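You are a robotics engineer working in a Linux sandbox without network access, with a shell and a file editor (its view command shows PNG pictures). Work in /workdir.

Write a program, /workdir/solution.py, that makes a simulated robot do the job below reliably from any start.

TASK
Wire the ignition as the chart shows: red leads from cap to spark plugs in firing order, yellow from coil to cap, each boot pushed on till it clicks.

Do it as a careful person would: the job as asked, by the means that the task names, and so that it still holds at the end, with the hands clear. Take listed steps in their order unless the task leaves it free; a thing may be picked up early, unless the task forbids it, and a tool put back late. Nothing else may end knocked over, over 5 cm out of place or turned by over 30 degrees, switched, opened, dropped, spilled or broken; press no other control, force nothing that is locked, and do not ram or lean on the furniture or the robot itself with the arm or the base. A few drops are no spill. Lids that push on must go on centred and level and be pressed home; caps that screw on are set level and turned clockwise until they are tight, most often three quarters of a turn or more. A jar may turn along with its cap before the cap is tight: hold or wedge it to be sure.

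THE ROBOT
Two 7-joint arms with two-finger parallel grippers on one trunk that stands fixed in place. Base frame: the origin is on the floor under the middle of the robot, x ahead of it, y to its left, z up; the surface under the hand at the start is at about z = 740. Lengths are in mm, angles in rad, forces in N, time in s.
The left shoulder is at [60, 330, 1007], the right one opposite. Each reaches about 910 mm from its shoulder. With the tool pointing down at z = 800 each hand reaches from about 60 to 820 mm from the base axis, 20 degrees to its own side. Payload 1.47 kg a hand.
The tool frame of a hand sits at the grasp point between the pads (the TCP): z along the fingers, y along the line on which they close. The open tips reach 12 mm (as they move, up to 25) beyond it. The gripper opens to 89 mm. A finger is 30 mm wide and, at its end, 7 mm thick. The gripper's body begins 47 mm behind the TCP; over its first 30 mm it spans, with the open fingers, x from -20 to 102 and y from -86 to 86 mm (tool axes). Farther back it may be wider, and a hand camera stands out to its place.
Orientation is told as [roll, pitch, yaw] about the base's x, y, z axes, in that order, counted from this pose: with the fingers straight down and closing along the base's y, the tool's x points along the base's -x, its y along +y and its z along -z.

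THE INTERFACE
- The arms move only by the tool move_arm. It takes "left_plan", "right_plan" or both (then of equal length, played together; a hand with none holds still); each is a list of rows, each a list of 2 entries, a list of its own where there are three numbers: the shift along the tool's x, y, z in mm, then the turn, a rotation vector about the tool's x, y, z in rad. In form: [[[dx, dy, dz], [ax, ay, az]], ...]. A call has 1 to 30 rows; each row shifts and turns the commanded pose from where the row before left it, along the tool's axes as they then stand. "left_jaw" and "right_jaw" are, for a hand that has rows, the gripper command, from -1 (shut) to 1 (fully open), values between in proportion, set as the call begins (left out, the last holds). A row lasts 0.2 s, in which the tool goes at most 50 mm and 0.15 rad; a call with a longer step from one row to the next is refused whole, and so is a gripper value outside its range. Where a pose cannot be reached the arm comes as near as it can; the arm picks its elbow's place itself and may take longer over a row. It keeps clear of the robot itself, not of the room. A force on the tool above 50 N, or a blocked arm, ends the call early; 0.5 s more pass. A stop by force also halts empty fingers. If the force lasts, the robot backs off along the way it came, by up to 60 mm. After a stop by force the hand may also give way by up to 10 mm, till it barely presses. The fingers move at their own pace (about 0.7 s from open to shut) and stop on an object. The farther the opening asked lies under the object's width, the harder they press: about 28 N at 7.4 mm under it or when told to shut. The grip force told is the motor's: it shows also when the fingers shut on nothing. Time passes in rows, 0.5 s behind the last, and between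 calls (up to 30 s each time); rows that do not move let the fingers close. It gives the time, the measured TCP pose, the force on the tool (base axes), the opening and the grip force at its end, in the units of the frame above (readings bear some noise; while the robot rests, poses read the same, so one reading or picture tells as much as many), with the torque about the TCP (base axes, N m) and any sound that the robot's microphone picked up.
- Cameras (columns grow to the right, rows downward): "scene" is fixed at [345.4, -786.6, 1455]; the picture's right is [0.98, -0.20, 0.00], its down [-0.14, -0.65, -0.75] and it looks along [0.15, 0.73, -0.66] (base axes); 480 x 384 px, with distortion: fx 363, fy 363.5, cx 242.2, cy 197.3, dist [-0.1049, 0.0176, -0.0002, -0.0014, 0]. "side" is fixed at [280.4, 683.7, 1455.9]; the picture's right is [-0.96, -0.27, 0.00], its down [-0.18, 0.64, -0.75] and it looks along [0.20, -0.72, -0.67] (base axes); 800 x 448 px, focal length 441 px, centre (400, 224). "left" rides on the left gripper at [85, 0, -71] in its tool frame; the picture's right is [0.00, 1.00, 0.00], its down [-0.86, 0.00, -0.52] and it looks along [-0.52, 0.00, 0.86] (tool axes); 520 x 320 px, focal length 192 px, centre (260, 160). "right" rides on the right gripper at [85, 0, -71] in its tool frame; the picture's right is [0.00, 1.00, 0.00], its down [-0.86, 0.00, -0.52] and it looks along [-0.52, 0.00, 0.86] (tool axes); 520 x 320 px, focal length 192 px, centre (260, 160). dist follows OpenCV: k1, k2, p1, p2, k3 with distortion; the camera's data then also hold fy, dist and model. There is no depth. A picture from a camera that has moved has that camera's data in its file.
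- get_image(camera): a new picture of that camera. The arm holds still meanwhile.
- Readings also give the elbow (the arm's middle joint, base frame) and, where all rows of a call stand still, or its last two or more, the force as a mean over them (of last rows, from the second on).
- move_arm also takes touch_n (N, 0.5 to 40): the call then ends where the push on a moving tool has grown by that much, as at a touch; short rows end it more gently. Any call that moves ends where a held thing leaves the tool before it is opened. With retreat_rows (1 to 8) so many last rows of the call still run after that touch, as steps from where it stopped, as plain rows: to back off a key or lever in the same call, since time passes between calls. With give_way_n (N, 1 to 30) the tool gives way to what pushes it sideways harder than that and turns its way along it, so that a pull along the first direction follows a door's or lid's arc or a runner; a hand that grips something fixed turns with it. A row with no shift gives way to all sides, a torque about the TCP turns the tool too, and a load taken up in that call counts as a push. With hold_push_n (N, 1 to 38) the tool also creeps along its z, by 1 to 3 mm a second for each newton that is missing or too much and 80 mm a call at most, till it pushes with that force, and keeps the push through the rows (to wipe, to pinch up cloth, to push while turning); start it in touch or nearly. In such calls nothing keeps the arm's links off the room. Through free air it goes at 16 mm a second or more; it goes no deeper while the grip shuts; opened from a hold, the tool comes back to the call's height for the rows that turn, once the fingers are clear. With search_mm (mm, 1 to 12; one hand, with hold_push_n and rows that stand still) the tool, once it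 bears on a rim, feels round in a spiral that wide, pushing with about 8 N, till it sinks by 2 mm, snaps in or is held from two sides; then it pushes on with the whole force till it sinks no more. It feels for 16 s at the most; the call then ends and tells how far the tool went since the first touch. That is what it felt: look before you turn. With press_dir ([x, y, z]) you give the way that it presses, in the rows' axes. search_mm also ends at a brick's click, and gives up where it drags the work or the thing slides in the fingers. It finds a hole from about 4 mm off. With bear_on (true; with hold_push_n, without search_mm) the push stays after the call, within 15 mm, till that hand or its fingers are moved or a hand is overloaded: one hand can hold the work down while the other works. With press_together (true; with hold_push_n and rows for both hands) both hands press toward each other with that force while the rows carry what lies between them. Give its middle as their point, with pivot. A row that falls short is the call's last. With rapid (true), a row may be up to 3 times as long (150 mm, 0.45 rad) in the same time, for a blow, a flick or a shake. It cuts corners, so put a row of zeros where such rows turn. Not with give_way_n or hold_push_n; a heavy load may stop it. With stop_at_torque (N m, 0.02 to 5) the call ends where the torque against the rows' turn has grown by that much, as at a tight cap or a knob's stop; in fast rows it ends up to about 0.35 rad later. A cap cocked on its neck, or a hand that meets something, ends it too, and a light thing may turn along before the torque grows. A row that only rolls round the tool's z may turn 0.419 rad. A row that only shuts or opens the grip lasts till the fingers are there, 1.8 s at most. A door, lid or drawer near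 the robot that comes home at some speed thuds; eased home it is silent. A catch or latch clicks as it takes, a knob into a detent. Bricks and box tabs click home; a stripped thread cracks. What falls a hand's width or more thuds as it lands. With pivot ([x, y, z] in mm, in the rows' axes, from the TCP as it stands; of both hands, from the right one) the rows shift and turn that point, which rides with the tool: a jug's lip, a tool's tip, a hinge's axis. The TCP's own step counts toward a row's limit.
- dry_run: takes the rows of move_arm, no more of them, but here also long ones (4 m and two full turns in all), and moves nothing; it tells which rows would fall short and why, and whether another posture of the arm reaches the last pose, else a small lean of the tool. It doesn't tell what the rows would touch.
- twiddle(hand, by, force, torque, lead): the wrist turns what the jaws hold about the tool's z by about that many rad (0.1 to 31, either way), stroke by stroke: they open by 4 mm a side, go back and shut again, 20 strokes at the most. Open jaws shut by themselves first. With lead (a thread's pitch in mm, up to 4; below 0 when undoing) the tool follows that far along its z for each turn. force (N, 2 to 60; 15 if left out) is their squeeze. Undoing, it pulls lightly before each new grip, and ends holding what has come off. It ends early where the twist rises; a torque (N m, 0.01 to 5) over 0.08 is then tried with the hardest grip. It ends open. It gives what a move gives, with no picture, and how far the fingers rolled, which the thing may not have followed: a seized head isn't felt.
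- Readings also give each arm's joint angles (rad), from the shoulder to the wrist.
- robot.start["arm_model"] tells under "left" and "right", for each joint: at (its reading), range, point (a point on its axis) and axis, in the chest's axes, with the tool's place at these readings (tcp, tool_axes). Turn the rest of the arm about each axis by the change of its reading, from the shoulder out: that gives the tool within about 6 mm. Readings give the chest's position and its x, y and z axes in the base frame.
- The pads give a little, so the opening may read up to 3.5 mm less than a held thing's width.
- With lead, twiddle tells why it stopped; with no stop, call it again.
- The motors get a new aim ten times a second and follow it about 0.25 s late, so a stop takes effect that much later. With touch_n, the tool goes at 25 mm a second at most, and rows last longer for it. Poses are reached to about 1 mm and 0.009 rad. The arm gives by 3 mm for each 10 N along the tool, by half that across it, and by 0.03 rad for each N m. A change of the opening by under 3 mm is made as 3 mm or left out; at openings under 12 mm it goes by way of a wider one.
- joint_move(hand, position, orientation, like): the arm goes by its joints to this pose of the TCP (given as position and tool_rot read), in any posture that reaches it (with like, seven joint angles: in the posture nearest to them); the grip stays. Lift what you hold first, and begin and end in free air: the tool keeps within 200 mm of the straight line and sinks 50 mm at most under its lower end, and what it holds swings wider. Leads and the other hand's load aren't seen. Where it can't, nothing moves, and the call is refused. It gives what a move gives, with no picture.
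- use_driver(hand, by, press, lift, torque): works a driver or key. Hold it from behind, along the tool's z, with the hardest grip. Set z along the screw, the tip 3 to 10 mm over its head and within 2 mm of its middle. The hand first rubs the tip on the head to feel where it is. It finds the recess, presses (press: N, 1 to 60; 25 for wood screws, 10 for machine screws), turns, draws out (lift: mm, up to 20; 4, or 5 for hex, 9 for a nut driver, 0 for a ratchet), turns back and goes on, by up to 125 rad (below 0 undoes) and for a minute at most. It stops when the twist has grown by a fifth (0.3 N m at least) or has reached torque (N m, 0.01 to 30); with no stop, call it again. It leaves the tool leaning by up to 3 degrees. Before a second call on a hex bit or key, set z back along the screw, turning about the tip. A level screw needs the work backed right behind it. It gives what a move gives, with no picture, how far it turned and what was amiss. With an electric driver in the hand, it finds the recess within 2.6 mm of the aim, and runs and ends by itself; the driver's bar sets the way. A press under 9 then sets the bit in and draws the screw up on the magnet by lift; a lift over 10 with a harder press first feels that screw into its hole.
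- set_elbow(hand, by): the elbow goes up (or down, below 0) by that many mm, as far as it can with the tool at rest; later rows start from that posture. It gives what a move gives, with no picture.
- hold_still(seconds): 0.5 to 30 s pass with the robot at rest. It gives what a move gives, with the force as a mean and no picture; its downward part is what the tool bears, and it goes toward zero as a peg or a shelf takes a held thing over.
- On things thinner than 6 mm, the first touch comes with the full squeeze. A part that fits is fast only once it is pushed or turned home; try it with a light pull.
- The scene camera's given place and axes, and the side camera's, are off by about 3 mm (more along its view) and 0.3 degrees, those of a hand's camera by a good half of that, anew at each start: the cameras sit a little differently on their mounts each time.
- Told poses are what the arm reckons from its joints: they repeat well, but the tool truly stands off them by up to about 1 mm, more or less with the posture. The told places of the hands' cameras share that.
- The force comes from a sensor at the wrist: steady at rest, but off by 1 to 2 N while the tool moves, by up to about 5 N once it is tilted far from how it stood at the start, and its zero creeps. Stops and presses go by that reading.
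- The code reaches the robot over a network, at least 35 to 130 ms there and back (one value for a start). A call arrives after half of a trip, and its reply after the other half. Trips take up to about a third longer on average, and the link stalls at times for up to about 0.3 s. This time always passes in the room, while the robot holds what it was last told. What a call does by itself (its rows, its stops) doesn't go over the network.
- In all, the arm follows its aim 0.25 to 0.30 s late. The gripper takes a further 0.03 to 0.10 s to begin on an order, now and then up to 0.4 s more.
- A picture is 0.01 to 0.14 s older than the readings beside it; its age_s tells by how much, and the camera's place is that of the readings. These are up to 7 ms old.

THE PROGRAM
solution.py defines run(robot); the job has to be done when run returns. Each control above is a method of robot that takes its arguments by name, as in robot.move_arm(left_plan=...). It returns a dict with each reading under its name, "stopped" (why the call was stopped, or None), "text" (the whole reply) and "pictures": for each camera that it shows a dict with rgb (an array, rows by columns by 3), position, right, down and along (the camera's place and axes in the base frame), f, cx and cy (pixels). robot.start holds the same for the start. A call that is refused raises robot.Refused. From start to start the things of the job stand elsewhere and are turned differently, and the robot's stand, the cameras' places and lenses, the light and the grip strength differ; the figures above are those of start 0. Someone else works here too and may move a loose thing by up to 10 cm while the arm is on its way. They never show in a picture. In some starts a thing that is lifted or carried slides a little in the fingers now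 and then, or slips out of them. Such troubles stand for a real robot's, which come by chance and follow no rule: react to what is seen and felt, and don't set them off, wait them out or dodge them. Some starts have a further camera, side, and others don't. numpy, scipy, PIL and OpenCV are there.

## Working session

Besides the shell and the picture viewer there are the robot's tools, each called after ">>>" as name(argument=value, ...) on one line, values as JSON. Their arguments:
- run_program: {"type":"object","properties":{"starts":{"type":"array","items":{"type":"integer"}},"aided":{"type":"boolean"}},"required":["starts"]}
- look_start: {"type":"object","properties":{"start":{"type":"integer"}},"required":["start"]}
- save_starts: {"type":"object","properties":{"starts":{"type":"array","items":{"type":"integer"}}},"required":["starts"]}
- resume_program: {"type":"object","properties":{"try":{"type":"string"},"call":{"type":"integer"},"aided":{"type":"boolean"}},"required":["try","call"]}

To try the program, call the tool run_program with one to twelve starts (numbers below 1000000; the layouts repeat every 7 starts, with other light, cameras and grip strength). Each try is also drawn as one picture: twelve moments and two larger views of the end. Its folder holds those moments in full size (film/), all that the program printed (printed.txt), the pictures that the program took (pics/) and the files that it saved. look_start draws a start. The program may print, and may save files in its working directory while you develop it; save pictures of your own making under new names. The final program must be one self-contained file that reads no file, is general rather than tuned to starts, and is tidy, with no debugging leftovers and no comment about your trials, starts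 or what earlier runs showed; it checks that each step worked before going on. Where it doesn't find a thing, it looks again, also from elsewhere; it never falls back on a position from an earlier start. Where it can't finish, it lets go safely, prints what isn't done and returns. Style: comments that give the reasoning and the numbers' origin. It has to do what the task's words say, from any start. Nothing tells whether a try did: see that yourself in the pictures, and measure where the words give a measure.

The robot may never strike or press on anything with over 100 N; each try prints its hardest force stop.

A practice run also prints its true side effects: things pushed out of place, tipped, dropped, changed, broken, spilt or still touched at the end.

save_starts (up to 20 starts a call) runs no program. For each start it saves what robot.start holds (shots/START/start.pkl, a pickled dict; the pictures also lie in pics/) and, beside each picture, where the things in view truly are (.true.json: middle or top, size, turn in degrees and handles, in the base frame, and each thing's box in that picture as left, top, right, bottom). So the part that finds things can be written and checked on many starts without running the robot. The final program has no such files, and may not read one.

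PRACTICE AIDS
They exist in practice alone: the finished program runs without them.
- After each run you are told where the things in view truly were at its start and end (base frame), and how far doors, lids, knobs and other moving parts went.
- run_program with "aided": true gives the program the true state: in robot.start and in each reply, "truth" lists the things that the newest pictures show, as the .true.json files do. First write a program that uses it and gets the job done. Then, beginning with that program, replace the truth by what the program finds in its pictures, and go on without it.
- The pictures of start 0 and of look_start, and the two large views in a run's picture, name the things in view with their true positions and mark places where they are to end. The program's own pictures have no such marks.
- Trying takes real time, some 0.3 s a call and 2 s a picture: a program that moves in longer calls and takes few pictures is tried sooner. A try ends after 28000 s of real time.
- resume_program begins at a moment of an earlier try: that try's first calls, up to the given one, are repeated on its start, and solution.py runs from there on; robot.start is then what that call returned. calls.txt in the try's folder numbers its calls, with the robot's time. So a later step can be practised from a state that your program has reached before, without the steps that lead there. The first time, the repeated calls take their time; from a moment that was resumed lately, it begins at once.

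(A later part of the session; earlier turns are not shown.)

```bash
cd /workdir && cat src/e_plan.py
```

```text
# ---------------------------------------------------------------------------------- planning

@dataclass(eq=False)
class Grip:
    spot: np.ndarray        # the point of the lead that comes between the pads
    yaw: float
    lean: float
    boot: Boot = None       # None for a grip on the cable
    slanted: bool = False   # come in along the fingers, not from straight above
    raised: bool = False    # stop at the boot's middle, over any cable that lies beside it

    @cached_property
    def pose(self):
        """The fingers' lowest corner (at lean 0, their end) stands at the spot, just off the table.
        On the thin cable it has to be right on the table to get under its middle."""
        a = np.radians(self.lean)
        ahead = TIP_Z * np.sin(a) - TIP_HALF * np.cos(a) * (self.lean > 0)
        clearance = 2 * CABLE_RADIUS if self.raised else 1.5 if self.boot else 0.0
        height = TIP_Z * np.cos(a) + TIP_HALF * np.sin(a) + clearance
        return make_pose((*(self.spot - ahead * heading(self.yaw))[:2], TABLE_Z + height), self.yaw, self.lean)

    def above(self, height):
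        way = -tool_axes(self.pose)[:, 2] if self.slanted else UP
        return moved(self.pose, way * height / way[2])

    @property
    def opening(self):
        return ROUND_BOOT if self.boot else ROUND_CABLE

    @property
    def lookout(self):
        return looking_at(self.spot, self.yaw, 270.0, np.clip(self.lean - 15.0, 0.0, 25.0))

    @property
    def route(self):
        return [self.lookout, self.above(100.0 - 50 * self.slanted), self.pose]

    @property
    def footprint(self):
        """Where the open fingers come within 15 mm of the table, low enough to land on a lead."""
        a, half = np.radians(self.lean), self.opening / 2 + 6
        back = front = TIP_HALF
        if self.lean:
            back, front = 14 * np.tan(a), min(2 * TIP_HALF * np.cos(a), 14 / np.tan(a))
        places = grid(np.linspace(-back - 20 * self.slanted, front, 7), np.linspace(-half, half, 8))
        return self.spot + places[:, :1] * heading(self.yaw) + places[:, 1:] * heading(self.yaw + 90)

    @property
    def mouth(self):
        """The held boot's mouth in the tool's frame. The fingers centre it, and lift it by 0.7 mm as they shut."""
        ahead = (self.boot.mouth - self.pose[:3]) @ heading(self.yaw)
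        return (ahead * heading(self.yaw) + (self.boot.middle[2] + 0.7 - self.pose[2]) * UP) @ tool_axes(self.pose)

    def carrying(self, place, yaw, roll=0.0):
        """The pose that has the held boot level, with its mouth at this place."""
        pose = make_pose(place, yaw, self.lean, roll)
        return moved(pose, -tool_axes(pose) @ self.mouth)


class Hook(Grip):
    """No hold at all: the shut fingers reach in under the terminals, come down behind a cable and rake it out."""

    # How far in (x) their corner gets along the panel (y), measured by touch: least at the cap and the coil.
    REACH = {-345: 70, -320: 28, -115: 28, -60: 44, 0: 22, 65: 56, 85: 46, 130: 22, 190: 62}

    @property
    def route(self):
        return [moved(self.pose, height * UP - back * heading(self.yaw))
                for back, height in ((80, 120), (80, 12), (0, 12), (0, 0))]


# How a boot is held for pushing on: the lean, and how far behind the mouth the fingers' corner is.
# The pads stay behind the part that takes the terminal, and the lean keeps the camera off the panel.
# With the yellow lead it is less: the two hands then clear each other, and the knuckles the red cables.
WORK_GRIP = {('red', 'short'): (30.0, 38.0), ('red', 'long'): (30.0, 43.0), ('yellow', 'short'): (15.0, 49.0)}


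def work_grip(colour, boot):
    lean, behind = WORK_GRIP[colour, boot.kind]
    return Grip(boot.mouth - behind * heading(boot.yaw), boot.yaw, lean, boot)


@dataclass(eq=False)
class Berth:
    """Where a boot is to lie until its turn: its middle, and the way its cable leaves it."""
    name: tuple
    place: np.ndarray
    way: float

    def miss(self, point):
        """How far a point is off: the way of the cable, and to either side."""
        return (point - self.place) @ heading(self.way), abs((point - self.place) @ heading(self.way + 90))


def span(colour):
    """A straight lead's length between the middles of its boots."""
    return CABLE_LENGTH[colour] + 50.0


def rolled(pose, share=1.0):
    """Tips a raised hand back toward the trunk, which lets it reach farther across. The lead that it
    holds, 16 mm beyond the TCP, only turns about its own axis."""
    tipped = pose - make_pose((0, 0, 0), 0, 0, 55 * share * np.sin(np.radians(pose[3])))
    return moved(tipped, 16 * (tool_axes(pose) - tool_axes(tipped))[:, 2])


def drag_routes(pose, shift, turn):
    """From a grip up over the other boots (19 mm high) and down again: straight, or round the panel's corner."""
    end = moved(pose, shift, turn)
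    return [[moved(pose, 6 * UP), moved(pose, corner + 28 * UP, turn / 3), moved(end, 28 * UP), moved(end, 2 * UP)]
            for corner in (shift / 3, shift * ([1, 0, 0] if shift[0] < 0 else [0, 1, 0]))]


class Planner:
    """Knows from one survey what is in the way, where the leads should wait, and how to get them there.

    Finished red leads hang in loops between the cap and the last plug. So the loose ones wait side by
    side in lanes that run through under those loops, with a boot showing on either side. From there a
    short boot goes straight to the cap and hardly stirs the rest. The yellow lead waits off to the left.

    A lead that is near its lane is dragged there. One that is far off or crossed by another is lifted
    till it hangs free, and laid down anew: dragged, it would take the others along.
    """

    # In the panel's frame. The last lane leaves room for the hand's 62 mm half width before the terminals.
    LAST_LANE, SHORT_Y, LONG_Y = -90.0, 100.0, -440.0
    YELLOW_WAITING = (-205.0, 455.0, 0.0), (160.0, 365.0, 0.0)
    YELLOW_READY = (-170.0, 430.0, 0.0), (-212.0, 60.0, 0.0)        # where the right hand reaches its near end
    # For the free boot of a lead that has its other one on the cap: in its reach, behind the lanes in use.
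    FREE_END = (-85.0, -405.0, 0.0), 112.0
    HANG = 546.0            # from this height a red lead clears the table by 45 mm, the yellow one the panel too

    def __init__(self, scene, leads, panel, sockets, history, failures):
        """history holds the kind and the berth's name for each move since the last boot went on."""
        self.panel, self.table = panel, scene.table
        self.tries = Counter(name for _, name in history)
        self.last_move = {lane: kind for kind, (lane, _) in history}
        # Once the work is stuck, the finished loops are left to the fingers' touch, and nudges are allowed.
        self.stuck = failures >= 2 or max(self.tries.values(), default=0) >= 4
        self.leads = sorted(leads, key=lambda lead: (lead.colour == 'red', panel.local(lead.path)[:, 0].mean()))
        self.solid = panel.world(np.vstack([grid(*[np.linspace(a, b, int((b - a) / 12) + 2) for a, b in box.T])
                                            for box in panel.solids(sockets)]))
        # The cable of a seated boot leaves it level and has sunk to the table after some 170 mm.
        run = np.arange(0, 150, 10.0)[:, None]
        self.arches = np.reshape([s.rear(panel) - run * panel.axes[0] - (run / 170) ** 2 * (s.tip[2] - TABLE_Z) * UP
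                                  for s in sockets if s.filled], (-1, 3))
        # Colour that belongs to no loose lead is the loop of a finished one; rubber may be a missed boot.
        front, right, left = self.table
        spots = grid(np.arange(front + 12, scene.far, 4.0), np.arange(right, left, 4.0), [TABLE_Z + 5])
        spots = spots[self.distances(spots, [part for lead in leads for part in (lead.path, lead.rubber)]) > 10]
        shown = scene.sample(spots, nearest=True)
        self.stray_cable = spots[(np.maximum(shown['red'], shown['yellow']) > 0.6) & (not self.stuck)]
        self.stray_rubber = spots[scene.sample(spots)['dark'] > 0.9]
        self.reds_done = all(socket.filled for socket in sockets if socket.colour == 'red')
        first = panel.local(np.array([front + 42, panel.origin[1], TABLE_Z]))[0]
        self.lanes = [self.lane(k, (x, self.SHORT_Y, 0), (x, self.LONG_Y, 0))
                      for k, x in enumerate(np.linspace(first, self.LAST_LANE, 4))]
        self.yellow_lane = self.lane('yellow', *self.YELLOW_READY if self.reds_done else self.YELLOW_WAITING)
        self.berths = dict(self.assign_berths())

    # ------------------------------------------------------------------ where things lie and belong

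    def lane(self, name, left, right):
        """The two berths of a lane."""
        left, right = self.panel.world([left, right])
        return (Berth((name, 'left'), left, float(yaw_of(right - left))),
                Berth((name, 'right'), right, float(yaw_of(left - right))))

    def assign_berths(self):
        """The loose red leads keep their order from front to back, in the lanes nearest to them."""
        reds = [lead for lead in self.leads if lead.colour == 'red' and lead.anchor is None]
        lanes = min(itertools.combinations(self.lanes, len(reds)),
                    key=lambda lanes: sum(left.miss(lead.path.mean(0))[1] ** 2 for lead, (left, _) in zip(reds, lanes)))
        for lead in self.leads:
            for boot in lead.boots:
                if lead.anchor is not None:
                    place, way = self.FREE_END
                    yield boot, Berth((lead.colour, 'free end'), self.panel.world(place), self.panel.yaw + way)
                elif lead.colour == 'red':
                    yield boot, lanes[reds.index(lead)][boot.kind == 'long']
                else:
                    yield boot, self.yellow_lane[int(boot.middle[1] < lead.path[:, 1].mean())]

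    @staticmethod
    def distances(points, parts):
        """How far, seen from above, each point is from the nearest of these sets of points."""
        return cKDTree(np.vstack([*parts, np.full(3, 1e4)])[:, :2]).query(points[:, :2])[0]

    def room(self, points, lead):
        """How far each point is from the cables and from the boots of all but this lead."""
        others = [other for other in self.leads if other is not lead]
        return (self.distances(points, [other.path for other in others] + [self.stray_cable]),
                self.distances(points, [other.rubber for other in others] + [self.stray_rubber]))

    def loose_gap(self, points, lead=None):
        """How near the other loose leads come to these points."""
        paths = [other.path for other in self.leads if other is not lead and other.anchor is None]
        return self.distances(points, paths).min()

    def lane_room(self, berth, colour, lead=None):
        return self.loose_gap(berth.place + np.outer(np.arange(-60, span(colour) + 60, 8), heading(berth.way)), lead)

    def vacant_berth(self, socket):
        """Where to lay a boot that is taken off this socket: for a red one a free lane, well off the table's edge."""
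        if socket.colour == 'yellow':
            return self.yellow_lane[socket.hand == 'right']
        berths = [self.lanes[k][socket.boot == 'long'] for k in (2, 3, 1, 0)]
        return max(berths, key=lambda berth: min(self.lane_room(berth, 'red'), 25))

    def is_free(self, grip, lead):
        """Whether the hand can come down to this grip. A finger is thicker at a boot's height than at its end."""
        cables, boots = self.room(grip.footprint, lead)
        clear = boots.min() > 6 if grip.raised else boots.min() > 10 and cables.min() > 6
        return clear and grip.spot[0] > self.table[0] + 5 and not hand_meets(self.solid, grip.route)

    def is_behind_lanes(self, point, by=15.0):
        return self.panel.local(point)[0] > self.LAST_LANE + by

    def waits(self, lead):
        return lead.colour == 'yellow' and lead.anchor is None and not self.reds_done

    def lies_well(self, lead, boot):
        """Whether a boot is near its berth, off the table's edge, and could be taken for pushing on.
        Till its turn the yellow lead only has to be out of the way; its far end may be out of sight."""
        if self.waits(lead):
            points = np.vstack([lead.path[:30], lead.rubber])
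            return self.panel.local(points)[:, 1].min() > self.SHORT_Y + 130 and points[:, 0].min() > self.table[0]
        inward, across = self.berths[boot].miss(boot.middle)
        return (abs(inward) < 40 and across < 50 and boot.middle[0] > self.table[0] + 28
                and len(lead.boots) + bool(lead.anchor) == 2 and self.is_free(work_grip(lead.colour, boot), lead))

    def is_astray(self, lead):
        """Whether a loose lead is partly hidden, crossed, turned round, far off its lane or in under the terminals."""
        misses = np.array([self.berths[boot].miss(boot.middle) for boot in lead.boots])
        return lead.anchor is None and (
            len(lead.boots) < 2 or self.loose_gap(lead.path, lead) < 5 or np.any(misses > [400, 55])
            or any(self.is_behind_lanes(boot.middle, 30) for boot in lead.boots))

    def chores(self):
        """The boots of loose leads that should be moved, each with its lead, lane by lane. Mere pulls along
        a lane come later, since boots that lie abreast are harder to grip; and last come the boots that have
        had their share of moves."""
        found = []
        for rank, lead in enumerate(self.leads):
            for boot in lead.boots if lead.anchor is None else ():
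                berth, well = self.berths[boot], self.lies_well(lead, boot)
                inward, across = berth.miss(boot.middle)
                if not well or (inward > 25 or across > 11) and not self.waits(lead):
                    # A boot well off its lane goes before the pull on the other end, which would draw it in.
                    order = self.tries[berth.name] // (1 if well else 4), across <= 11, rank, across <= 25, -inward
                    found.append((order, lead, boot))
        return [chore[1:] for chore in sorted(found, key=lambda chore: chore[0])]

    # ------------------------------------------------------------------ how to move them

    def moves(self, lead, boot, forced):
        """Ways to bring a boot toward its berth, the best first: (kind, grip, poses).
        Forced moves are for a boot that nothing else helps; they may disturb the other leads."""
        astray = self.is_astray(lead)
        if astray and not forced and self.lane_room(self.goal(lead, boot), lead.colour, lead) < 15:
            return
        lifts = self.lifts(lead) if astray or forced and lead.anchor is None else ()
        drags = self.drags(lead, boot, forced)
        nudges = self.nudges(boot) if forced and self.stuck else ()
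        # A lead that has just landed askew would land the same way again.
        lift_first = astray and self.last_move.get(self.berths[boot].name[0]) != 'lift'
        for kind, grip, route in itertools.chain(*(lifts, drags) if lift_first else (drags, lifts), nudges):
            # A cable in the air gives way to the fingers; a rake goes in under the terminals on purpose.
            obstacles = [self.solid] * (kind != 'rake') + [self.arches] * (kind == 'rake' or not forced)
            if not hand_meets(np.vstack(obstacles), grip.route + route + [moved(route[-1], 140 * UP)]):
                yield kind, grip, route

    def goal(self, lead, boot):
        """Where a lifted boot goes. Either yellow one may go to the left, where the hand then has it by the edge."""
        return self.yellow_lane[0] if lead.colour == 'yellow' else self.berths[boot]

    def holds(self, lead, boot):
        """Grips to move this boot by: each with its distance from the boot along the lead, and the way
        in which the lead runs on from there."""
        def on_boot(held):
            places = 4.0, BOOT_LENGTH[held.kind] / 2 - 4        # at its middle, or by its mouth
            for raised, along, turn in itertools.product((False, True), places, (0, 180)):
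                yield Grip(held.middle + along * heading(held.yaw), wrap(held.yaw + turn), 0.0, held, raised=raised)
            yield Grip(held.middle - 5 * heading(held.yaw), held.yaw, 55.0, held)
            yield Grip(held.middle, wrap(held.yaw + 180), 55.0, held, slanted=True)

        for grip in on_boot(boot):
            yield grip, (boot.middle - grip.spot) @ heading(boot.yaw), boot.yaw + 180
        path = lead.path if boot is lead.boots[0] else lead.path[::-1]
        # A lone boot's trace is only sure near that boot.
        for i in range(2, len(path) - 2 if len(lead.boots) == 2 else 20, 2):
            distance, way = BOOT_LENGTH[boot.kind] / 2 + i * Scene.STEP, float(yaw_of(path[i + 2] - path[i - 2]))
            for turn in (0, 180) if 4 <= i < len(path) - 4 else ():     # clear of the lead's own boots
                yield Grip(path[i], wrap(way + turn), 0.0), distance, way
            along_panel = abs(heading(way) @ self.panel.axes[1]) > 0.7
            if along_panel and self.is_behind_lanes(boot.middle) and self.is_behind_lanes(path[i]):
                # The fingers' slanting underside meets the cable 11 mm from their corner.
                yield Hook(path[i] + 13 * self.panel.axes[0], self.panel.yaw, 58.0), distance, way
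        to_other = CABLE_LENGTH[lead.colour] + BOOT_LENGTH[boot.kind] / 2
        for other in lead.boots:
            for grip in on_boot(other) if other is not boot else ():
                yield grip, to_other + np.linalg.norm(grip.spot - other.rear), other.yaw

    @staticmethod
    def rank(hold):
        """Grips on or near the boot are best. A rake is less exact, so it ranks like one 100 mm farther off."""
        grip, distance, *_ = hold
        return max(distance, 20) + 30 * grip.raised + 100 * isinstance(grip, Hook)

    def drags(self, lead, boot, forced):
        for grip, distance, way in sorted(self.holds(lead, boot), key=self.rank):
            if isinstance(grip, Hook):
                yield from (('rake', grip, route) for route in self.rake_routes(grip, lead, forced))
            elif not self.waits(lead):
                shift, turn = self.drag_step(grip, distance, way, lead, boot)
                worth_it = max(np.linalg.norm(shift), abs(turn) * (distance < 100)) > 5 + distance / 15
                if worth_it and self.is_free(grip, lead):
                    yield from (('drag', grip, route) for route in drag_routes(grip.pose, shift, turn))

    def drag_step(self, grip, distance, way, lead, boot):
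        """The shift and turn that take the gripped part to its own place in the lane.

        The cable is stiff and the boots roll, so the lead follows much like a rod. But a long stretch
        that is pushed bows out to either side; the part then only goes sideways."""
        berth = self.berths[boot]
        shift = (berth.place + distance * heading(berth.way) - grip.spot) * [1, 1, 0]
        along = shift @ heading(berth.way)
        if lead.anchor is None and (distance if along < 0 else span(lead.colour) - distance) > 130:
            shift -= along * heading(berth.way)
        return shift, float(np.clip(wrap(berth.way - way), -100, 100))

    def rake_routes(self, hook, lead, forced):
        """The stroke out to the last lane. Unless it is forced, it stops short of other leads, and is only
        made where the fingers get well behind the cable."""
        x, y, _ = self.panel.local(hook.spot)
        if x > np.interp(y, *zip(*Hook.REACH.items())) + 7 * forced:
            return []
        strokes = np.arange(10.0, x - self.LAST_LANE - 8, 4.0)
        room = np.minimum(*self.room(hook.spot - np.outer(strokes + 12, self.panel.axes[0]), lead))
        strokes = strokes[forced | (np.minimum.accumulate(room) > 22)]
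        return [[moved(hook.pose, -strokes[-1] * self.panel.axes[0])]] if len(strokes) >= 4 else []

    @staticmethod
    def nudges(boot):
        """Where boots lie too close for a finger between them, the shut fingers push one back by its mouth,
        till the other sticks out by more than its length."""
        for turn in (0, 180):
            grip = Grip(boot.mouth + (TIP_HALF + 12) * heading(boot.yaw), wrap(boot.yaw + turn), 0.0, boot)
            yield 'nudge', grip, [moved(grip.pose, -80 * heading(boot.yaw))]

    def lifts(self, lead):
        """The hand rises toward the lead's far end, so that it peels the lead off the table."""
        holds = [(*hold, boot) for boot in lead.boots for hold in self.holds(lead, boot)]
        for grip, distance, way, boot in sorted(holds, key=self.rank):
            if distance < span(lead.colour) / 2 and not isinstance(grip, Hook) and self.is_free(grip, lead):
                far = next((other.middle for other in lead.boots if other is not boot), grip.spot)
                peel = [moved(grip.pose, 30 * UP), self.hanging(moved(grip.pose, 0.6 * (far - grip.spot)))]
                for route in self.layings(grip, distance, way, self.goal(lead, boot), lead.colour):
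                    yield 'lift', grip, peel + route

    def hanging(self, pose):
        """Over this pose, high enough for a lead to hang free, and between the table's edge and the terminals."""
        x, y, _ = self.panel.local(pose[:3])
        return rolled(make_pose(self.panel.world((np.clip(x, -170, self.LAST_LANE), y, self.HANG)), *pose[3:]))

    def layings(self, grip, distance, way, berth, colour):
        """Routes that lay a hanging lead down in its lane; for an arm that cannot reach across, farther out along it.

        From a level hand the stiff cable arcs some 160 mm outward and hangs 70 mm less than its length. Its
        far boot is set on the table first. The hand then comes down the lane, keeping the cable just taut."""
        # A lead that has to be turned round swings by the side away from the panel.
        turn = (berth.way - self.panel.yaw) % 360 - (way - self.panel.yaw) % 360
        turn = wrap(turn) if abs(turn) > 200 else turn
        along, tail = heading(berth.way), span(colour) - distance
        for short_by in (0, 60, 120, 180) if colour == 'red' else (0,):
            end = replace(grip, spot=berth.place + (distance - short_by) * along, yaw=grip.yaw + turn).pose
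            yield [self.hanging(moved(end, (tail - 180) * along)),
                   rolled(moved(end, (tail - 130) * along + (tail - 70) * UP)),
                   rolled(moved(end, tail * (0.42 * along + 0.58 * UP)), 0.5),
                   moved(end, 28 * UP), moved(end, 2 * UP)]

    def boot_layings(self, grip, berth, colour):
        """The same for a lead that is held by a boot as for pushing on."""
        return self.layings(grip, (grip.boot.middle - grip.spot) @ heading(grip.yaw), grip.yaw + 180, berth, colour)
```

```bash
cd /workdir && cat src/f_job.py | head -420
```

```text
# ---------------------------------------------------------------------------------- the job

def parked(hand):
    """Out of the other hand's way and over nothing."""
    return make_pose((330, 540 * SIDE[hand], 1000), 0, 30)


def other_hand(hand):
    return 'right' if hand == 'left' else 'left'


class Job:
    MAX_ROUNDS = 70         # ten boots and a dozen moves of leads, with ample room for second tries
    PATIENCE = 30           # moves in a row, after which any lead that can be gripped will do
    HIGH = TABLE_Z + 150    # a boot is carried at this height, over the loops of the finished leads

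    def __init__(self, robot):
        self.hands = Hands(robot)
        self.panel = self.table = self.planner = None
        self.sockets, self.leads = [], []
        self.free_end = {}              # socket -> where the boot meant for it was last seen
        self.carried = {}               # hand -> the grip by which it has lifted a boot
        self.deeds = []                 # the grips and goals tried since the last boot went on
        self.moves = []                 # and the moves: the kind, and the name of the berth
        self.failures = 0               # in a row; they vary the viewpoint and the choices

    # ------------------------------------------------------------------ looking

    def find_panel(self):
        """Spots the panel from above, then fits it in two close pictures from each hand."""
        hands = self.hands
        for x, y, lean in ((370, 170, 42), (400, 260, 48), (340, 120, 34), (420, 330, 38)):
            hands.move_both({hand: [make_pose((x, y * side, 1090), 0, lean)] for hand, side in SIDE.items()}, gap=OPEN)
            far = [hands.view(hand) for hand in SIDE]
            guess = spot_panel(far)
            if guess is None:
                continue
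            self.table, views = find_table(far), []
            # Before the coil and the cap for the left hand, before the plugs for the right.
            for hand, ys in (('left', (65, -15)), ('right', (-115, -195))):
                hands.move(other_hand(hand), parked(other_hand(hand)))
                pictures = []
                for spot, lean in (((-105, ys[0], 175), 45), ((-90, ys[1], 115), 60)):
                    hands.move(hand, make_pose(guess.world(spot), guess.yaw, lean))
                    pictures.append(hands.picture(hand))
                hands.side_shift[hand] = camera_side_shift(pictures)
                views += [View(picture, hands.side_shift[hand]) for picture in pictures]
                hands.shift(hand, 110 * UP)
            self.panel = fit_panel(guess, views)
            if self.panel is not None:
                self.panel.origin[2] = TABLE_Z          # it stands on the table; the fit's height was slack only
                self.sockets = self.panel.sockets()
                return
        raise Trouble('the trainer was not found')

    def survey(self):
        """Looks down on the whole table with both hands; after a failure, from somewhere else."""
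        x, y = ((355, 170), (375, 260), (340, 130), (385, 210))[self.failures % 4]
        self.hands.move_both({hand: [make_pose((x, y * side, 1090), 0, 22)] for hand, side in SIDE.items()}, gap=OPEN)
        scene = Scene([self.hands.view(hand) for hand in SIDE], self.panel, self.sockets, self.table)
        for socket in self.sockets:
            if socket.filled and scene.shows_empty(socket, self.panel):
                print('A boot has come off the', socket.name)
                socket.filled = False
        self.leads = self.open_leads(scene)
        self.planner = Planner(scene, self.leads, self.panel, self.sockets, self.moves, self.failures)

    def open_leads(self, scene):
        """The leads in the scene that still have a boot to be put on."""
        loose = {colour: sum(s.colour == colour and not s.filled and not s.mate.filled for s in self.sockets) // 2
                 for colour in CABLE_LENGTH}
        found = scene.find_leads(loose, self.leads)
        leads = [lead for lead in found if len(lead.boots) == 2]

        def add_lone(colour, kinds, last=None, anchor=None):
            lone = [lead for lead in found if lead.colour == colour and lead.boots[0].kind in kinds
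                    and not any(boot.covers(lead.boots[0].middle) for other in leads for boot in other.boots)]
            strayed = [0 if last is None else np.linalg.norm(lead.boots[0].middle - last) for lead in lone]
            if lone:
                leads.append(lone[np.argmin([lead.cost + way / 10 for lead, way in zip(lone, strayed)])])
                leads[-1].anchor = anchor

        # A lead with one end seated shows as a lone boot: the one nearest to where that boot last lay.
        for socket in self.sockets:
            if socket.mate.filled and not socket.filled:
                add_lone(socket.colour, [socket.boot], self.free_end.get(socket), socket.mate)
        # Any loose lead that is still missing has one end out of sight.
        for colour, count in loose.items():
            for _ in range(count - sum(lead.colour == colour and lead.anchor is None for lead in leads)):
                add_lone(colour, BOOT_LENGTH)
        self.free_end.update({lead.anchor.mate: lead.boots[0].middle for lead in leads if lead.anchor})
        return leads

    def look_again(self, grip, lead, hand):
        """The grip as a close picture shows it. The lead may have been moved since the survey."""
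        scene = Scene([self.hands.view(hand)], self.panel, self.sockets, self.table)
        if grip.boot is None:
            steps = grid(np.arange(-6, 6.1, 0.5), [-10.0, -5, 0, 5, 10])
            middles = grip.spot + steps[:, :1] * heading(grip.yaw + 90)
            lines = middles[:, None] + heading(grip.yaw + steps[:, 1:]) * np.arange(-16, 17, 4)[:, None]
            cover = scene.sample(lines)[lead.colour].mean(1)
            if cover.max() < 0.7:
                raise Trouble('the cable is no longer where it was')
            across, turn = steps[cover > 0.95 * cover.max()].mean(0)
            return replace(grip, spot=grip.spot + across * heading(grip.yaw + 90), yaw=grip.yaw + turn)
        old = grip.boot
        boot = scene.fit_boot(old.kind, old.middle, old.yaw, reach=8.0)
        if boot.fit < min(0.3, 0.8 * old.fit) or boot.cable[lead.colour] < 0.4 * old.cable[lead.colour]:
            raise Trouble('the boot is no longer where it was')
        spot = boot.middle + ((grip.spot - old.middle) @ heading(old.yaw)) * heading(boot.yaw)
        return replace(grip, spot=spot, yaw=grip.yaw + wrap(boot.yaw - old.yaw), boot=boot)

    # ------------------------------------------------------------------ handling

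    def travel(self, routes, **options):
        if not self.hands.move_both(routes, **options):
            raise Trouble(self.hands.reply['stopped'] or 'an arm fell short of its goal')
        if not all(map(self.hands.holds, self.carried)):
            raise Trouble('a lead has slipped out of the fingers')

    def take(self, hand, grip, lead):
        """Looks closely, comes down round the lead and shuts the fingers. Gives the grip as made."""
        hands = self.hands
        grip = self.look_again(grip, lead, hand)
        self.travel({hand: [grip.route[1], grip.above(24.0)]}, step=30.0, gap=grip.opening)
        hands.move(hand, grip.pose, step=5.0, touch_n=8)
        if hands.pose(hand)[2] > grip.pose[2] + 2.5:
            hands.move(hand, grip.route[1])
            raise Trouble('a finger landed on something')
        hands.set_gap(hand, 0)
        # The rubber gives: a boot reads 13 to 19 mm, a cable about 5.
        if not (10 < hands.gap(hand) < 21.5 if grip.boot else 2 < hands.gap(hand) < 9):
            hands.set_gap(hand, OPEN)
            hands.move(hand, grip.route[1])
            raise Trouble('the fingers did not shut on the lead alone')
        grip.pose = hands.pose(hand)
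        return grip

    def let_go(self, hand):
        self.hands.set_gap(hand, OPEN)
        out = self.way_out(self.hands.pose(hand))[0]
        self.hands.move(hand, out, moved(out, 95 * UP))

    def drag(self, hand, grip, lead, route):
        """A lead slides with under 1 N. The hand lets go where it meets more than would pull a boot off."""
        grip = self.take(hand, grip, lead)
        self.hands.move(hand, moved(grip.pose, 6 * UP), *route[1:], step=10.0, touch_n=7)
        self.let_go(hand)

    def lift(self, hand, grip, lead, route):
        grip = self.carried[hand] = self.take(hand, grip, lead)
        self.lay_anew(hand, [moved(grip.pose, 30 * UP), *route[1:]])

    def lay_anew(self, hand, route):
        """Raises the held lead in two legs, feeling for a snag, and lays it down. Where the arm falls short
        of a pose, the lead only lands less neatly."""
        for leg, pose in enumerate(route[:-1]):
            self.hands.move(hand, pose, **{'step': 10.0, 'touch_n': 9} if leg < 2 else {'step': 18.0})
            if self.hands.reply['stopped']:
                raise Trouble(self.hands.reply['stopped'])
        self.hands.move(hand, route[-1], step=8.0, touch_n=7)
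        del self.carried[hand]
        self.let_go(hand)

    def rake(self, hand, hook, lead, route):
        """The fingers feel their way in and down; the next survey tells whether the cable came along."""
        hands = self.hands
        _, low, over, down = hook.route
        self.travel({hand: [moved(low, 25 * UP)]}, step=20.0, gap=0)
        hands.move(hand, low, over, step=8.0, touch_n=5)
        hands.shift(hand, (down - over)[:3] - 2 * self.panel.axes[0], step=4.0, touch_n=5)
        height = max(hands.pose(hand)[2] - down[2], 0) + 0.8
        hands.move(hand, moved(route[-1], height * UP), step=8.0, touch_n=12)
        hands.move(hand, moved(route[-1], 20 * UP), moved(route[-1], 140 * UP), step=30.0)

    def nudge(self, hand, grip, lead, route):
        self.travel({hand: [grip.route[1], grip.above(24.0)]}, step=30.0, gap=0)
        self.hands.move(hand, grip.pose, *route, step=6.0, touch_n=6)
        self.hands.shift(hand, 140 * UP)

    def at_socket(self, grip, socket, depth):
        """The pose that has the held boot this far on the terminal."""
        return grip.carrying(socket.tip + depth * self.panel.axes[0], self.panel.yaw, socket.roll)

    def carry_route(self, pose, grip, socket):
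        """From this pose up, round to the socket's line, and down before it."""
        stand = self.at_socket(grip, socket, -socket.stand_off)
        way_up = np.cos(np.radians(socket.roll)) * UP - np.sin(np.radians(socket.roll)) * self.panel.axes[1]
        over = moved(stand, way_up * max(self.HIGH - stand[2], 2.5 * socket.roll, 0) / way_up[2])
        lifted = pose + 0.15 * (over - pose)
        return [make_pose((*lifted[:2], over[2]), *lifted[3:]), over, stand]

    def waiting_route(self, grip):
        """For the yellow lead's second boot while the first goes on the coil: over the red loops, clear of
        the other hand, and turned so that the cable between the two makes an easy arc."""
        wait = grip.carrying(self.panel.world((-150, -100, 150)), self.panel.yaw - 60)
        return [make_pose((*grip.pose[:2], self.HIGH), grip.yaw, grip.lean), wait, wait]

    def plug(self, lead, tasks):
        """Takes a boot with each hand named, then brings them to their sockets one after the other.
        tasks gives the grip and the socket for each hand."""
        hands = self.hands
        for hand, (grip, socket) in tasks.items():
            self.travel({hand: [grip.lookout]})
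            self.carried[hand] = self.take(hand, grip, lead)
        self.travel({hand: [moved(grip.pose, 30 * UP)] for hand, grip in self.carried.items()}, step=12.0)
        for hand, (_, socket) in tasks.items():
            grip = self.carried[hand]
            routes = {other: self.waiting_route(held) for other, held in self.carried.items()}
            routes[hand] = self.carry_route(hands.pose(hand), grip, socket)
            self.travel({other: route[:2] for other, route in routes.items()}, step=25.0)
            self.travel({hand: routes[hand][2:]}, step=12.0)
            self.push_on(hand, grip, socket)
            socket.filled = True
            ends = [boot.middle for boot in lead.boots]
            self.free_end[socket.mate] = max(ends, key=lambda end: np.linalg.norm(end - grip.boot.middle))
            self.withdraw(hand)

    def push_on(self, hand, grip, socket):
        """Pushes the held boot on till it clicks. A first, light push tells the bore from the rim."""
        hands, inward, depth = self.hands, self.panel.axes[0], BOOT_DEPTH[socket.boot]
        hands.latched = False
        # The bore takes the terminal from 3 mm off. A boot pivots up or down between the pads, hardly sideways.
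        for across, up in ((0, 0), (0, -3), (0, 3), (3, 0), (-3, 0), (0, -6), (0, 6)):
            aim = moved(self.at_socket(grip, socket, 0.0), across * self.panel.axes[1] + up * UP)
            self.travel({hand: [moved(aim, -10 * inward)]}, step=20.0)
            hands.move(hand, moved(aim, (depth + 8) * inward), step=5.0, touch_n=8)
            if hands.reply['stopped'] and (hands.pose(hand) - aim)[:3] @ inward > 0.4 * depth:
                hands.press(hand, aim, inward, latched=True)
            if hands.latched:
                return
            hands.move(hand, moved(aim, -10 * inward), step=8.0)
        hands.move(hand, *self.carry_route(hands.pose(hand), grip, socket)[:0:-1], step=15.0)
        raise Trouble(f'the boot did not go on the {socket.name}')

    def take_back(self, socket):
        """Pulls a boot off again and lays its lead down anew. That brings the other end into the open,
        also from among the finished loops or from over the table's edge."""
        hands, berth, outward = self.hands, self.planner.vacant_berth(socket), -self.panel.axes[0]
        laid = Boot(socket.boot, berth.place + BOOT_RADIUS[socket.boot] * UP, wrap(berth.way + 180), 1.0, {})
        grip = work_grip(socket.colour, laid)
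        seat = self.at_socket(grip, socket, BOOT_DEPTH[socket.boot])
        # The cable may pull the boot askew. So the fingers come down astride the cable and slide over the cone.
        astride = moved(seat, 0.6 * BOOT_LENGTH[socket.boot] * outward)
        way_in = [*self.way_out(astride)[::-1], astride, seat]
        way_up = self.carry_route(grip.pose, grip, socket)[:0:-1]
        way_up.append(self.planner.hanging(way_up[-1]))
        layings = self.planner.boot_layings(grip, berth, socket.colour)
        for laying, hand in itertools.product(layings, (socket.hand, other_hand(socket.hand))):
            if self.set_out({hand: way_in + way_up + laying}):
                break
        else:
            raise Trouble(f'the boot on the {socket.name} is out of reach')
        self.travel({hand: way_in[1:2]}, gap=ROUND_BOOT)
        hands.move(hand, astride, seat, step=5.0, touch_n=8)
        hands.latched = True
        if np.linalg.norm((hands.pose(hand) - seat)[:3]) < 4:
            hands.set_gap(hand, 0)
            hands.press(hand, seat, outward, latched=False)
        self.carried[hand] = grip
        if hands.latched:
            self.withdraw(hand)
            raise Trouble(f'the boot did not come off the {socket.name}')
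        socket.filled = False
        self.moves = [('lift', berth.name)]
        self.travel({hand: way_up[:1]}, step=12.0)
        self.lay_anew(hand, way_up[1:] + laying)

    @staticmethod
    def way_out(seat):
        """Straight back along the fingers, between the neighbouring boots, and then up."""
        out = moved(seat, -45 * tool_axes(seat)[:, 2])
        return [out, moved(out, 70 * UP - 30 * heading(seat[3]))]

    def withdraw(self, hand):
        del self.carried[hand]
        self.hands.set_gap(hand, ROUND_BOOT)
        self.hands.move(hand, *self.way_out(self.hands.pose(hand)), step=25.0)
        if self.carried:
            self.travel({hand: [parked(hand)]})

    def clear_hands(self):
        """Brings the hands up. What is still held is laid down, after an empty hand has made room for that."""
        hands, planner = self.hands, self.planner
        lost = [hand for hand in self.carried if not hands.holds(hand)]
        self.carried = {hand: grip for hand, grip in self.carried.items() if hand not in lost}
        for hand in SIDE:
            if hand not in self.carried and hands.pose(hand)[2] < self.HIGH + 10:
                self.let_go(hand)
            if hand not in self.carried and self.carried:
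                hands.move(hand, parked(hand))
        if self.carried and lost:
            # The yellow lead's lost end may hang over the table's edge, and would draw the rest after it.
            (hand, grip), = self.carried.items()
            laying = next(planner.boot_layings(grip, planner.yellow_lane[hand == 'right'], 'yellow'))
            self.lay_anew(hand, [moved(hands.pose(hand), 60 * UP), planner.hanging(hands.pose(hand)), *laying])
        elif self.carried:
            self.lay_back()

    def lay_back(self):
        """Returns the carried boots to where they were taken."""
        hands, routes = self.hands, {}
        held, self.carried = self.carried, {}
        for hand, grip in held.items():
            now, home = hands.pose(hand), grip.pose
            rise = min(np.linalg.norm(now[:2] - home[:2]), self.HIGH - home[2])
            lifted = moved(now, max(home[2] + rise - now[2], 0) * UP)
            routes[hand] = [lifted, moved(home, rise * UP), moved(home, 20 * UP)]
        if hands.move_both(routes, step=25.0):
            for hand, grip in held.items():
                hands.move(hand, moved(grip.pose, 2 * UP), step=6.0, touch_n=6)
        for hand in held:
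            self.let_go(hand)

    # ------------------------------------------------------------------ choosing

    def set_out(self, routes):
        """Readies the arms for these routes, sends the first hand on its way and parks an idle one.
        Declines what is out of reach, and what has twice been done before to no avail."""
        deed = np.hstack([[100 * SIDE[hand], *route[2], *route[-1]] for hand, route in routes.items()])
        if sum(len(old) == len(deed) and np.abs(old - deed).max() < 8 for old in self.deeds) >= 2:
            return False
        postures = {hand: self.hands.posture_for(hand, route) for hand, route in routes.items()}
        if any(joints is None for joints in postures.values()):
            return False
        self.deeds.append(deed)
        for hand in SIDE:
            joints = postures[hand] if hand in routes else self.hands.posture_for(hand, [parked(hand)])
            self.hands.take_posture(hand, joints)
        self.travel({hand: routes.get(hand, [parked(hand)])[:1] for hand in SIDE}, gap=OPEN)
        return True

    def try_move(self, chores, forced=False):
        """Makes the first move that can be made for one of these boots, if there is one."""
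        for lead, boot in chores:
            for kind, grip, route in self.planner.moves(lead, boot, forced):
                for hand in sorted(SIDE, key=lambda hand: -SIDE[hand] * (grip.spot[1] + route[-1][1])):
                    if self.set_out({hand: grip.route + route}):
                        self.moves.append((kind, self.planner.berths[boot].name))
                        getattr(self, kind)(hand, grip, lead, route)
                        return True
        return False

    def try_plug(self, socket, lead):
        """Takes this lead to the socket, if it can be gripped. The yellow one is too short to stay on the
        table with one end seated: it would spring out over the edge. So each hand takes one of its boots."""
        if lead.colour == 'yellow' and lead.anchor is None:
            right, left = (work_grip(lead.colour, boot) for boot in sorted(lead.boots, key=lambda boot: boot.middle[1]))
            options = [{'left': (left, socket), 'right': (right, socket.mate)}]
        else:
            options = [{hand: (work_grip(lead.colour, boot), socket)} for boot in lead.boots if boot.kind == socket.boot
                       for hand in (socket.hand, other_hand(socket.hand))]
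        for tasks in options:
            routes = {}
            for hand, (grip, goal) in tasks.items():
                route = grip.route + (self.waiting_route(grip) if routes else [])
                deepest = self.at_socket(grip, goal, BOOT_DEPTH[goal.boot] + 10)
                routes[hand] = route + self.carry_route(route[-1], grip, goal) + [deepest]
            if all(self.planner.is_free(grip, lead) for grip, _ in tasks.values()) and self.set_out(routes):
                self.plug(lead, tasks)
                self.moves.clear()
                self.deeds.clear()
                return True
        return False

    def round(self, socket):
        """One deed toward filling this socket."""
        planner, anchor = self.planner, socket.mate if socket.mate.filled else None
        # The lead nearest the panel goes first: its loop then hangs behind those that still wait.
        choices = [lead for lead in planner.leads[::-1] if lead.anchor is anchor and lead.colour == socket.colour]
        chores = planner.chores()
        amiss = [chore for chore in chores if not planner.lies_well(*chore)]
        if anchor is None and amiss and len(self.moves) < self.PATIENCE:
            if self.try_move(chores) or self.try_move(amiss, forced=True):
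                return
        if any(self.try_plug(socket, lead) for lead in choices if anchor or len(lead.boots) == 2):
            return
        # A red lead's free end may be dragged to a better place; the yellow lead is too stiff to stay there.
        movable = anchor is None or socket.colour == 'red' and len(self.moves) < 3
        own = [(lead, boot) for lead in choices for boot in lead.boots]
        if movable and self.try_move(own, forced=anchor is None):
            return
        # No boot is pulled off again before a second look.
        if anchor is None or not self.failures:
            raise Trouble(f'the lead for the {socket.name} ' + ('cannot be gripped' if own else 'is not to be seen'))
        self.take_back(anchor)

    def work(self):
        self.find_panel()
        for _ in range(self.MAX_ROUNDS):
            try:
                if self.failures:
                    self.clear_hands()
                self.survey()
                socket = next((socket for socket in self.sockets if not socket.filled), None)
                if socket is None:
                    return
                self.round(socket)
                self.failures = 0
            except Trouble as trouble:
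                self.failures += 1
                if self.failures > 7:
                    raise
                print('Trying again:', trouble)
        raise Trouble('too many tries')


def run(robot):
    job = Job(robot)
    try:
        job.work()
    except Trouble as trouble:
        print('Giving up:', trouble)
    with suppress(Trouble):
        job.clear_hands()
        job.hands.move_both({hand: [parked(hand)] for hand in SIDE})
    if not job.sockets:
        print('Not done: no lead is fitted')
    for socket in job.sockets:
```

>>> resume_program(try="035_start12", call=146, aided=true)

```text
start 12: the program ran to its end; ended at 941 s after 355 calls; force stops 0; side effects: none; picture: runs/036_start12/film.png
truly, at the start (base frame, mm): red plug lead middle [323.0, -75.0, 745.0]; short boot middle [320.0, 185.0, 750.0], turned -179.0 degrees; long boot middle [327.0, -344.0, 749.0], turned 1.0 degrees; red plug lead middle [367.0, -97.0, 745.0]; short boot middle [372.0, 163.0, 750.0], turned 179.0 degrees; long boot middle [363.0, -366.0, 749.0], turned -1.0 degrees; red plug lead middle [428.0, -84.0, 745.0]; short boot middle [416.0, 175.0, 750.0], turned -175.0 degrees; long boot middle [434.0, -353.0, 749.0], turned 1.0 degrees; red plug lead middle [541.0, -117.0, 745.0]; short boot middle [449.0, 125.0, 749.0], turned -153.0 degrees; long boot middle [595.0, -379.0, 749.0], turned 6.0 degrees; yellow coil lead middle [551.0, 120.0, 745.0]; short boot middle [498.0, 296.0, 750.0], turned -161.0 degrees; short boot middle [595.0, -60.0, 750.0], turned 14.0 degrees
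truly, at the end (base frame, mm): red plug lead middle [434.0, -13.0, 797.0]; short boot middle [570.0, 41.0, 859.0], turned -95.0 degrees; long boot middle [560.0, -90.0, 801.0], turned -93.0 degrees; red plug lead middle [437.0, -91.0, 786.0]; short boot middle [570.0, -10.0, 838.0], turned -83.0 degrees; long boot middle [560.0, -202.0, 802.0], turned -91.0 degrees; red plug lead middle [436.0, -39.0, 773.0]; short boot middle [570.0, 61.0, 809.0], turned 76.0 degrees; long boot middle [558.0, -146.0, 801.0], turned -102.0 degrees; red plug lead middle [443.0, -111.0, 767.0]; short boot middle [570.0, 11.0, 788.0], turned -86.0 degrees; long boot middle [560.0, -258.0, 802.0], turned -90.0 degrees; yellow coil lead middle [465.0, 90.0, 810.0]; short boot middle [564.0, 156.0, 803.0], turned -104.0 degrees; short boot middle [558.0, 26.0, 823.0], turned -99.0 degrees; black pulley middle [455.0, 845.0, 753.0], turned -90.0 degrees
```

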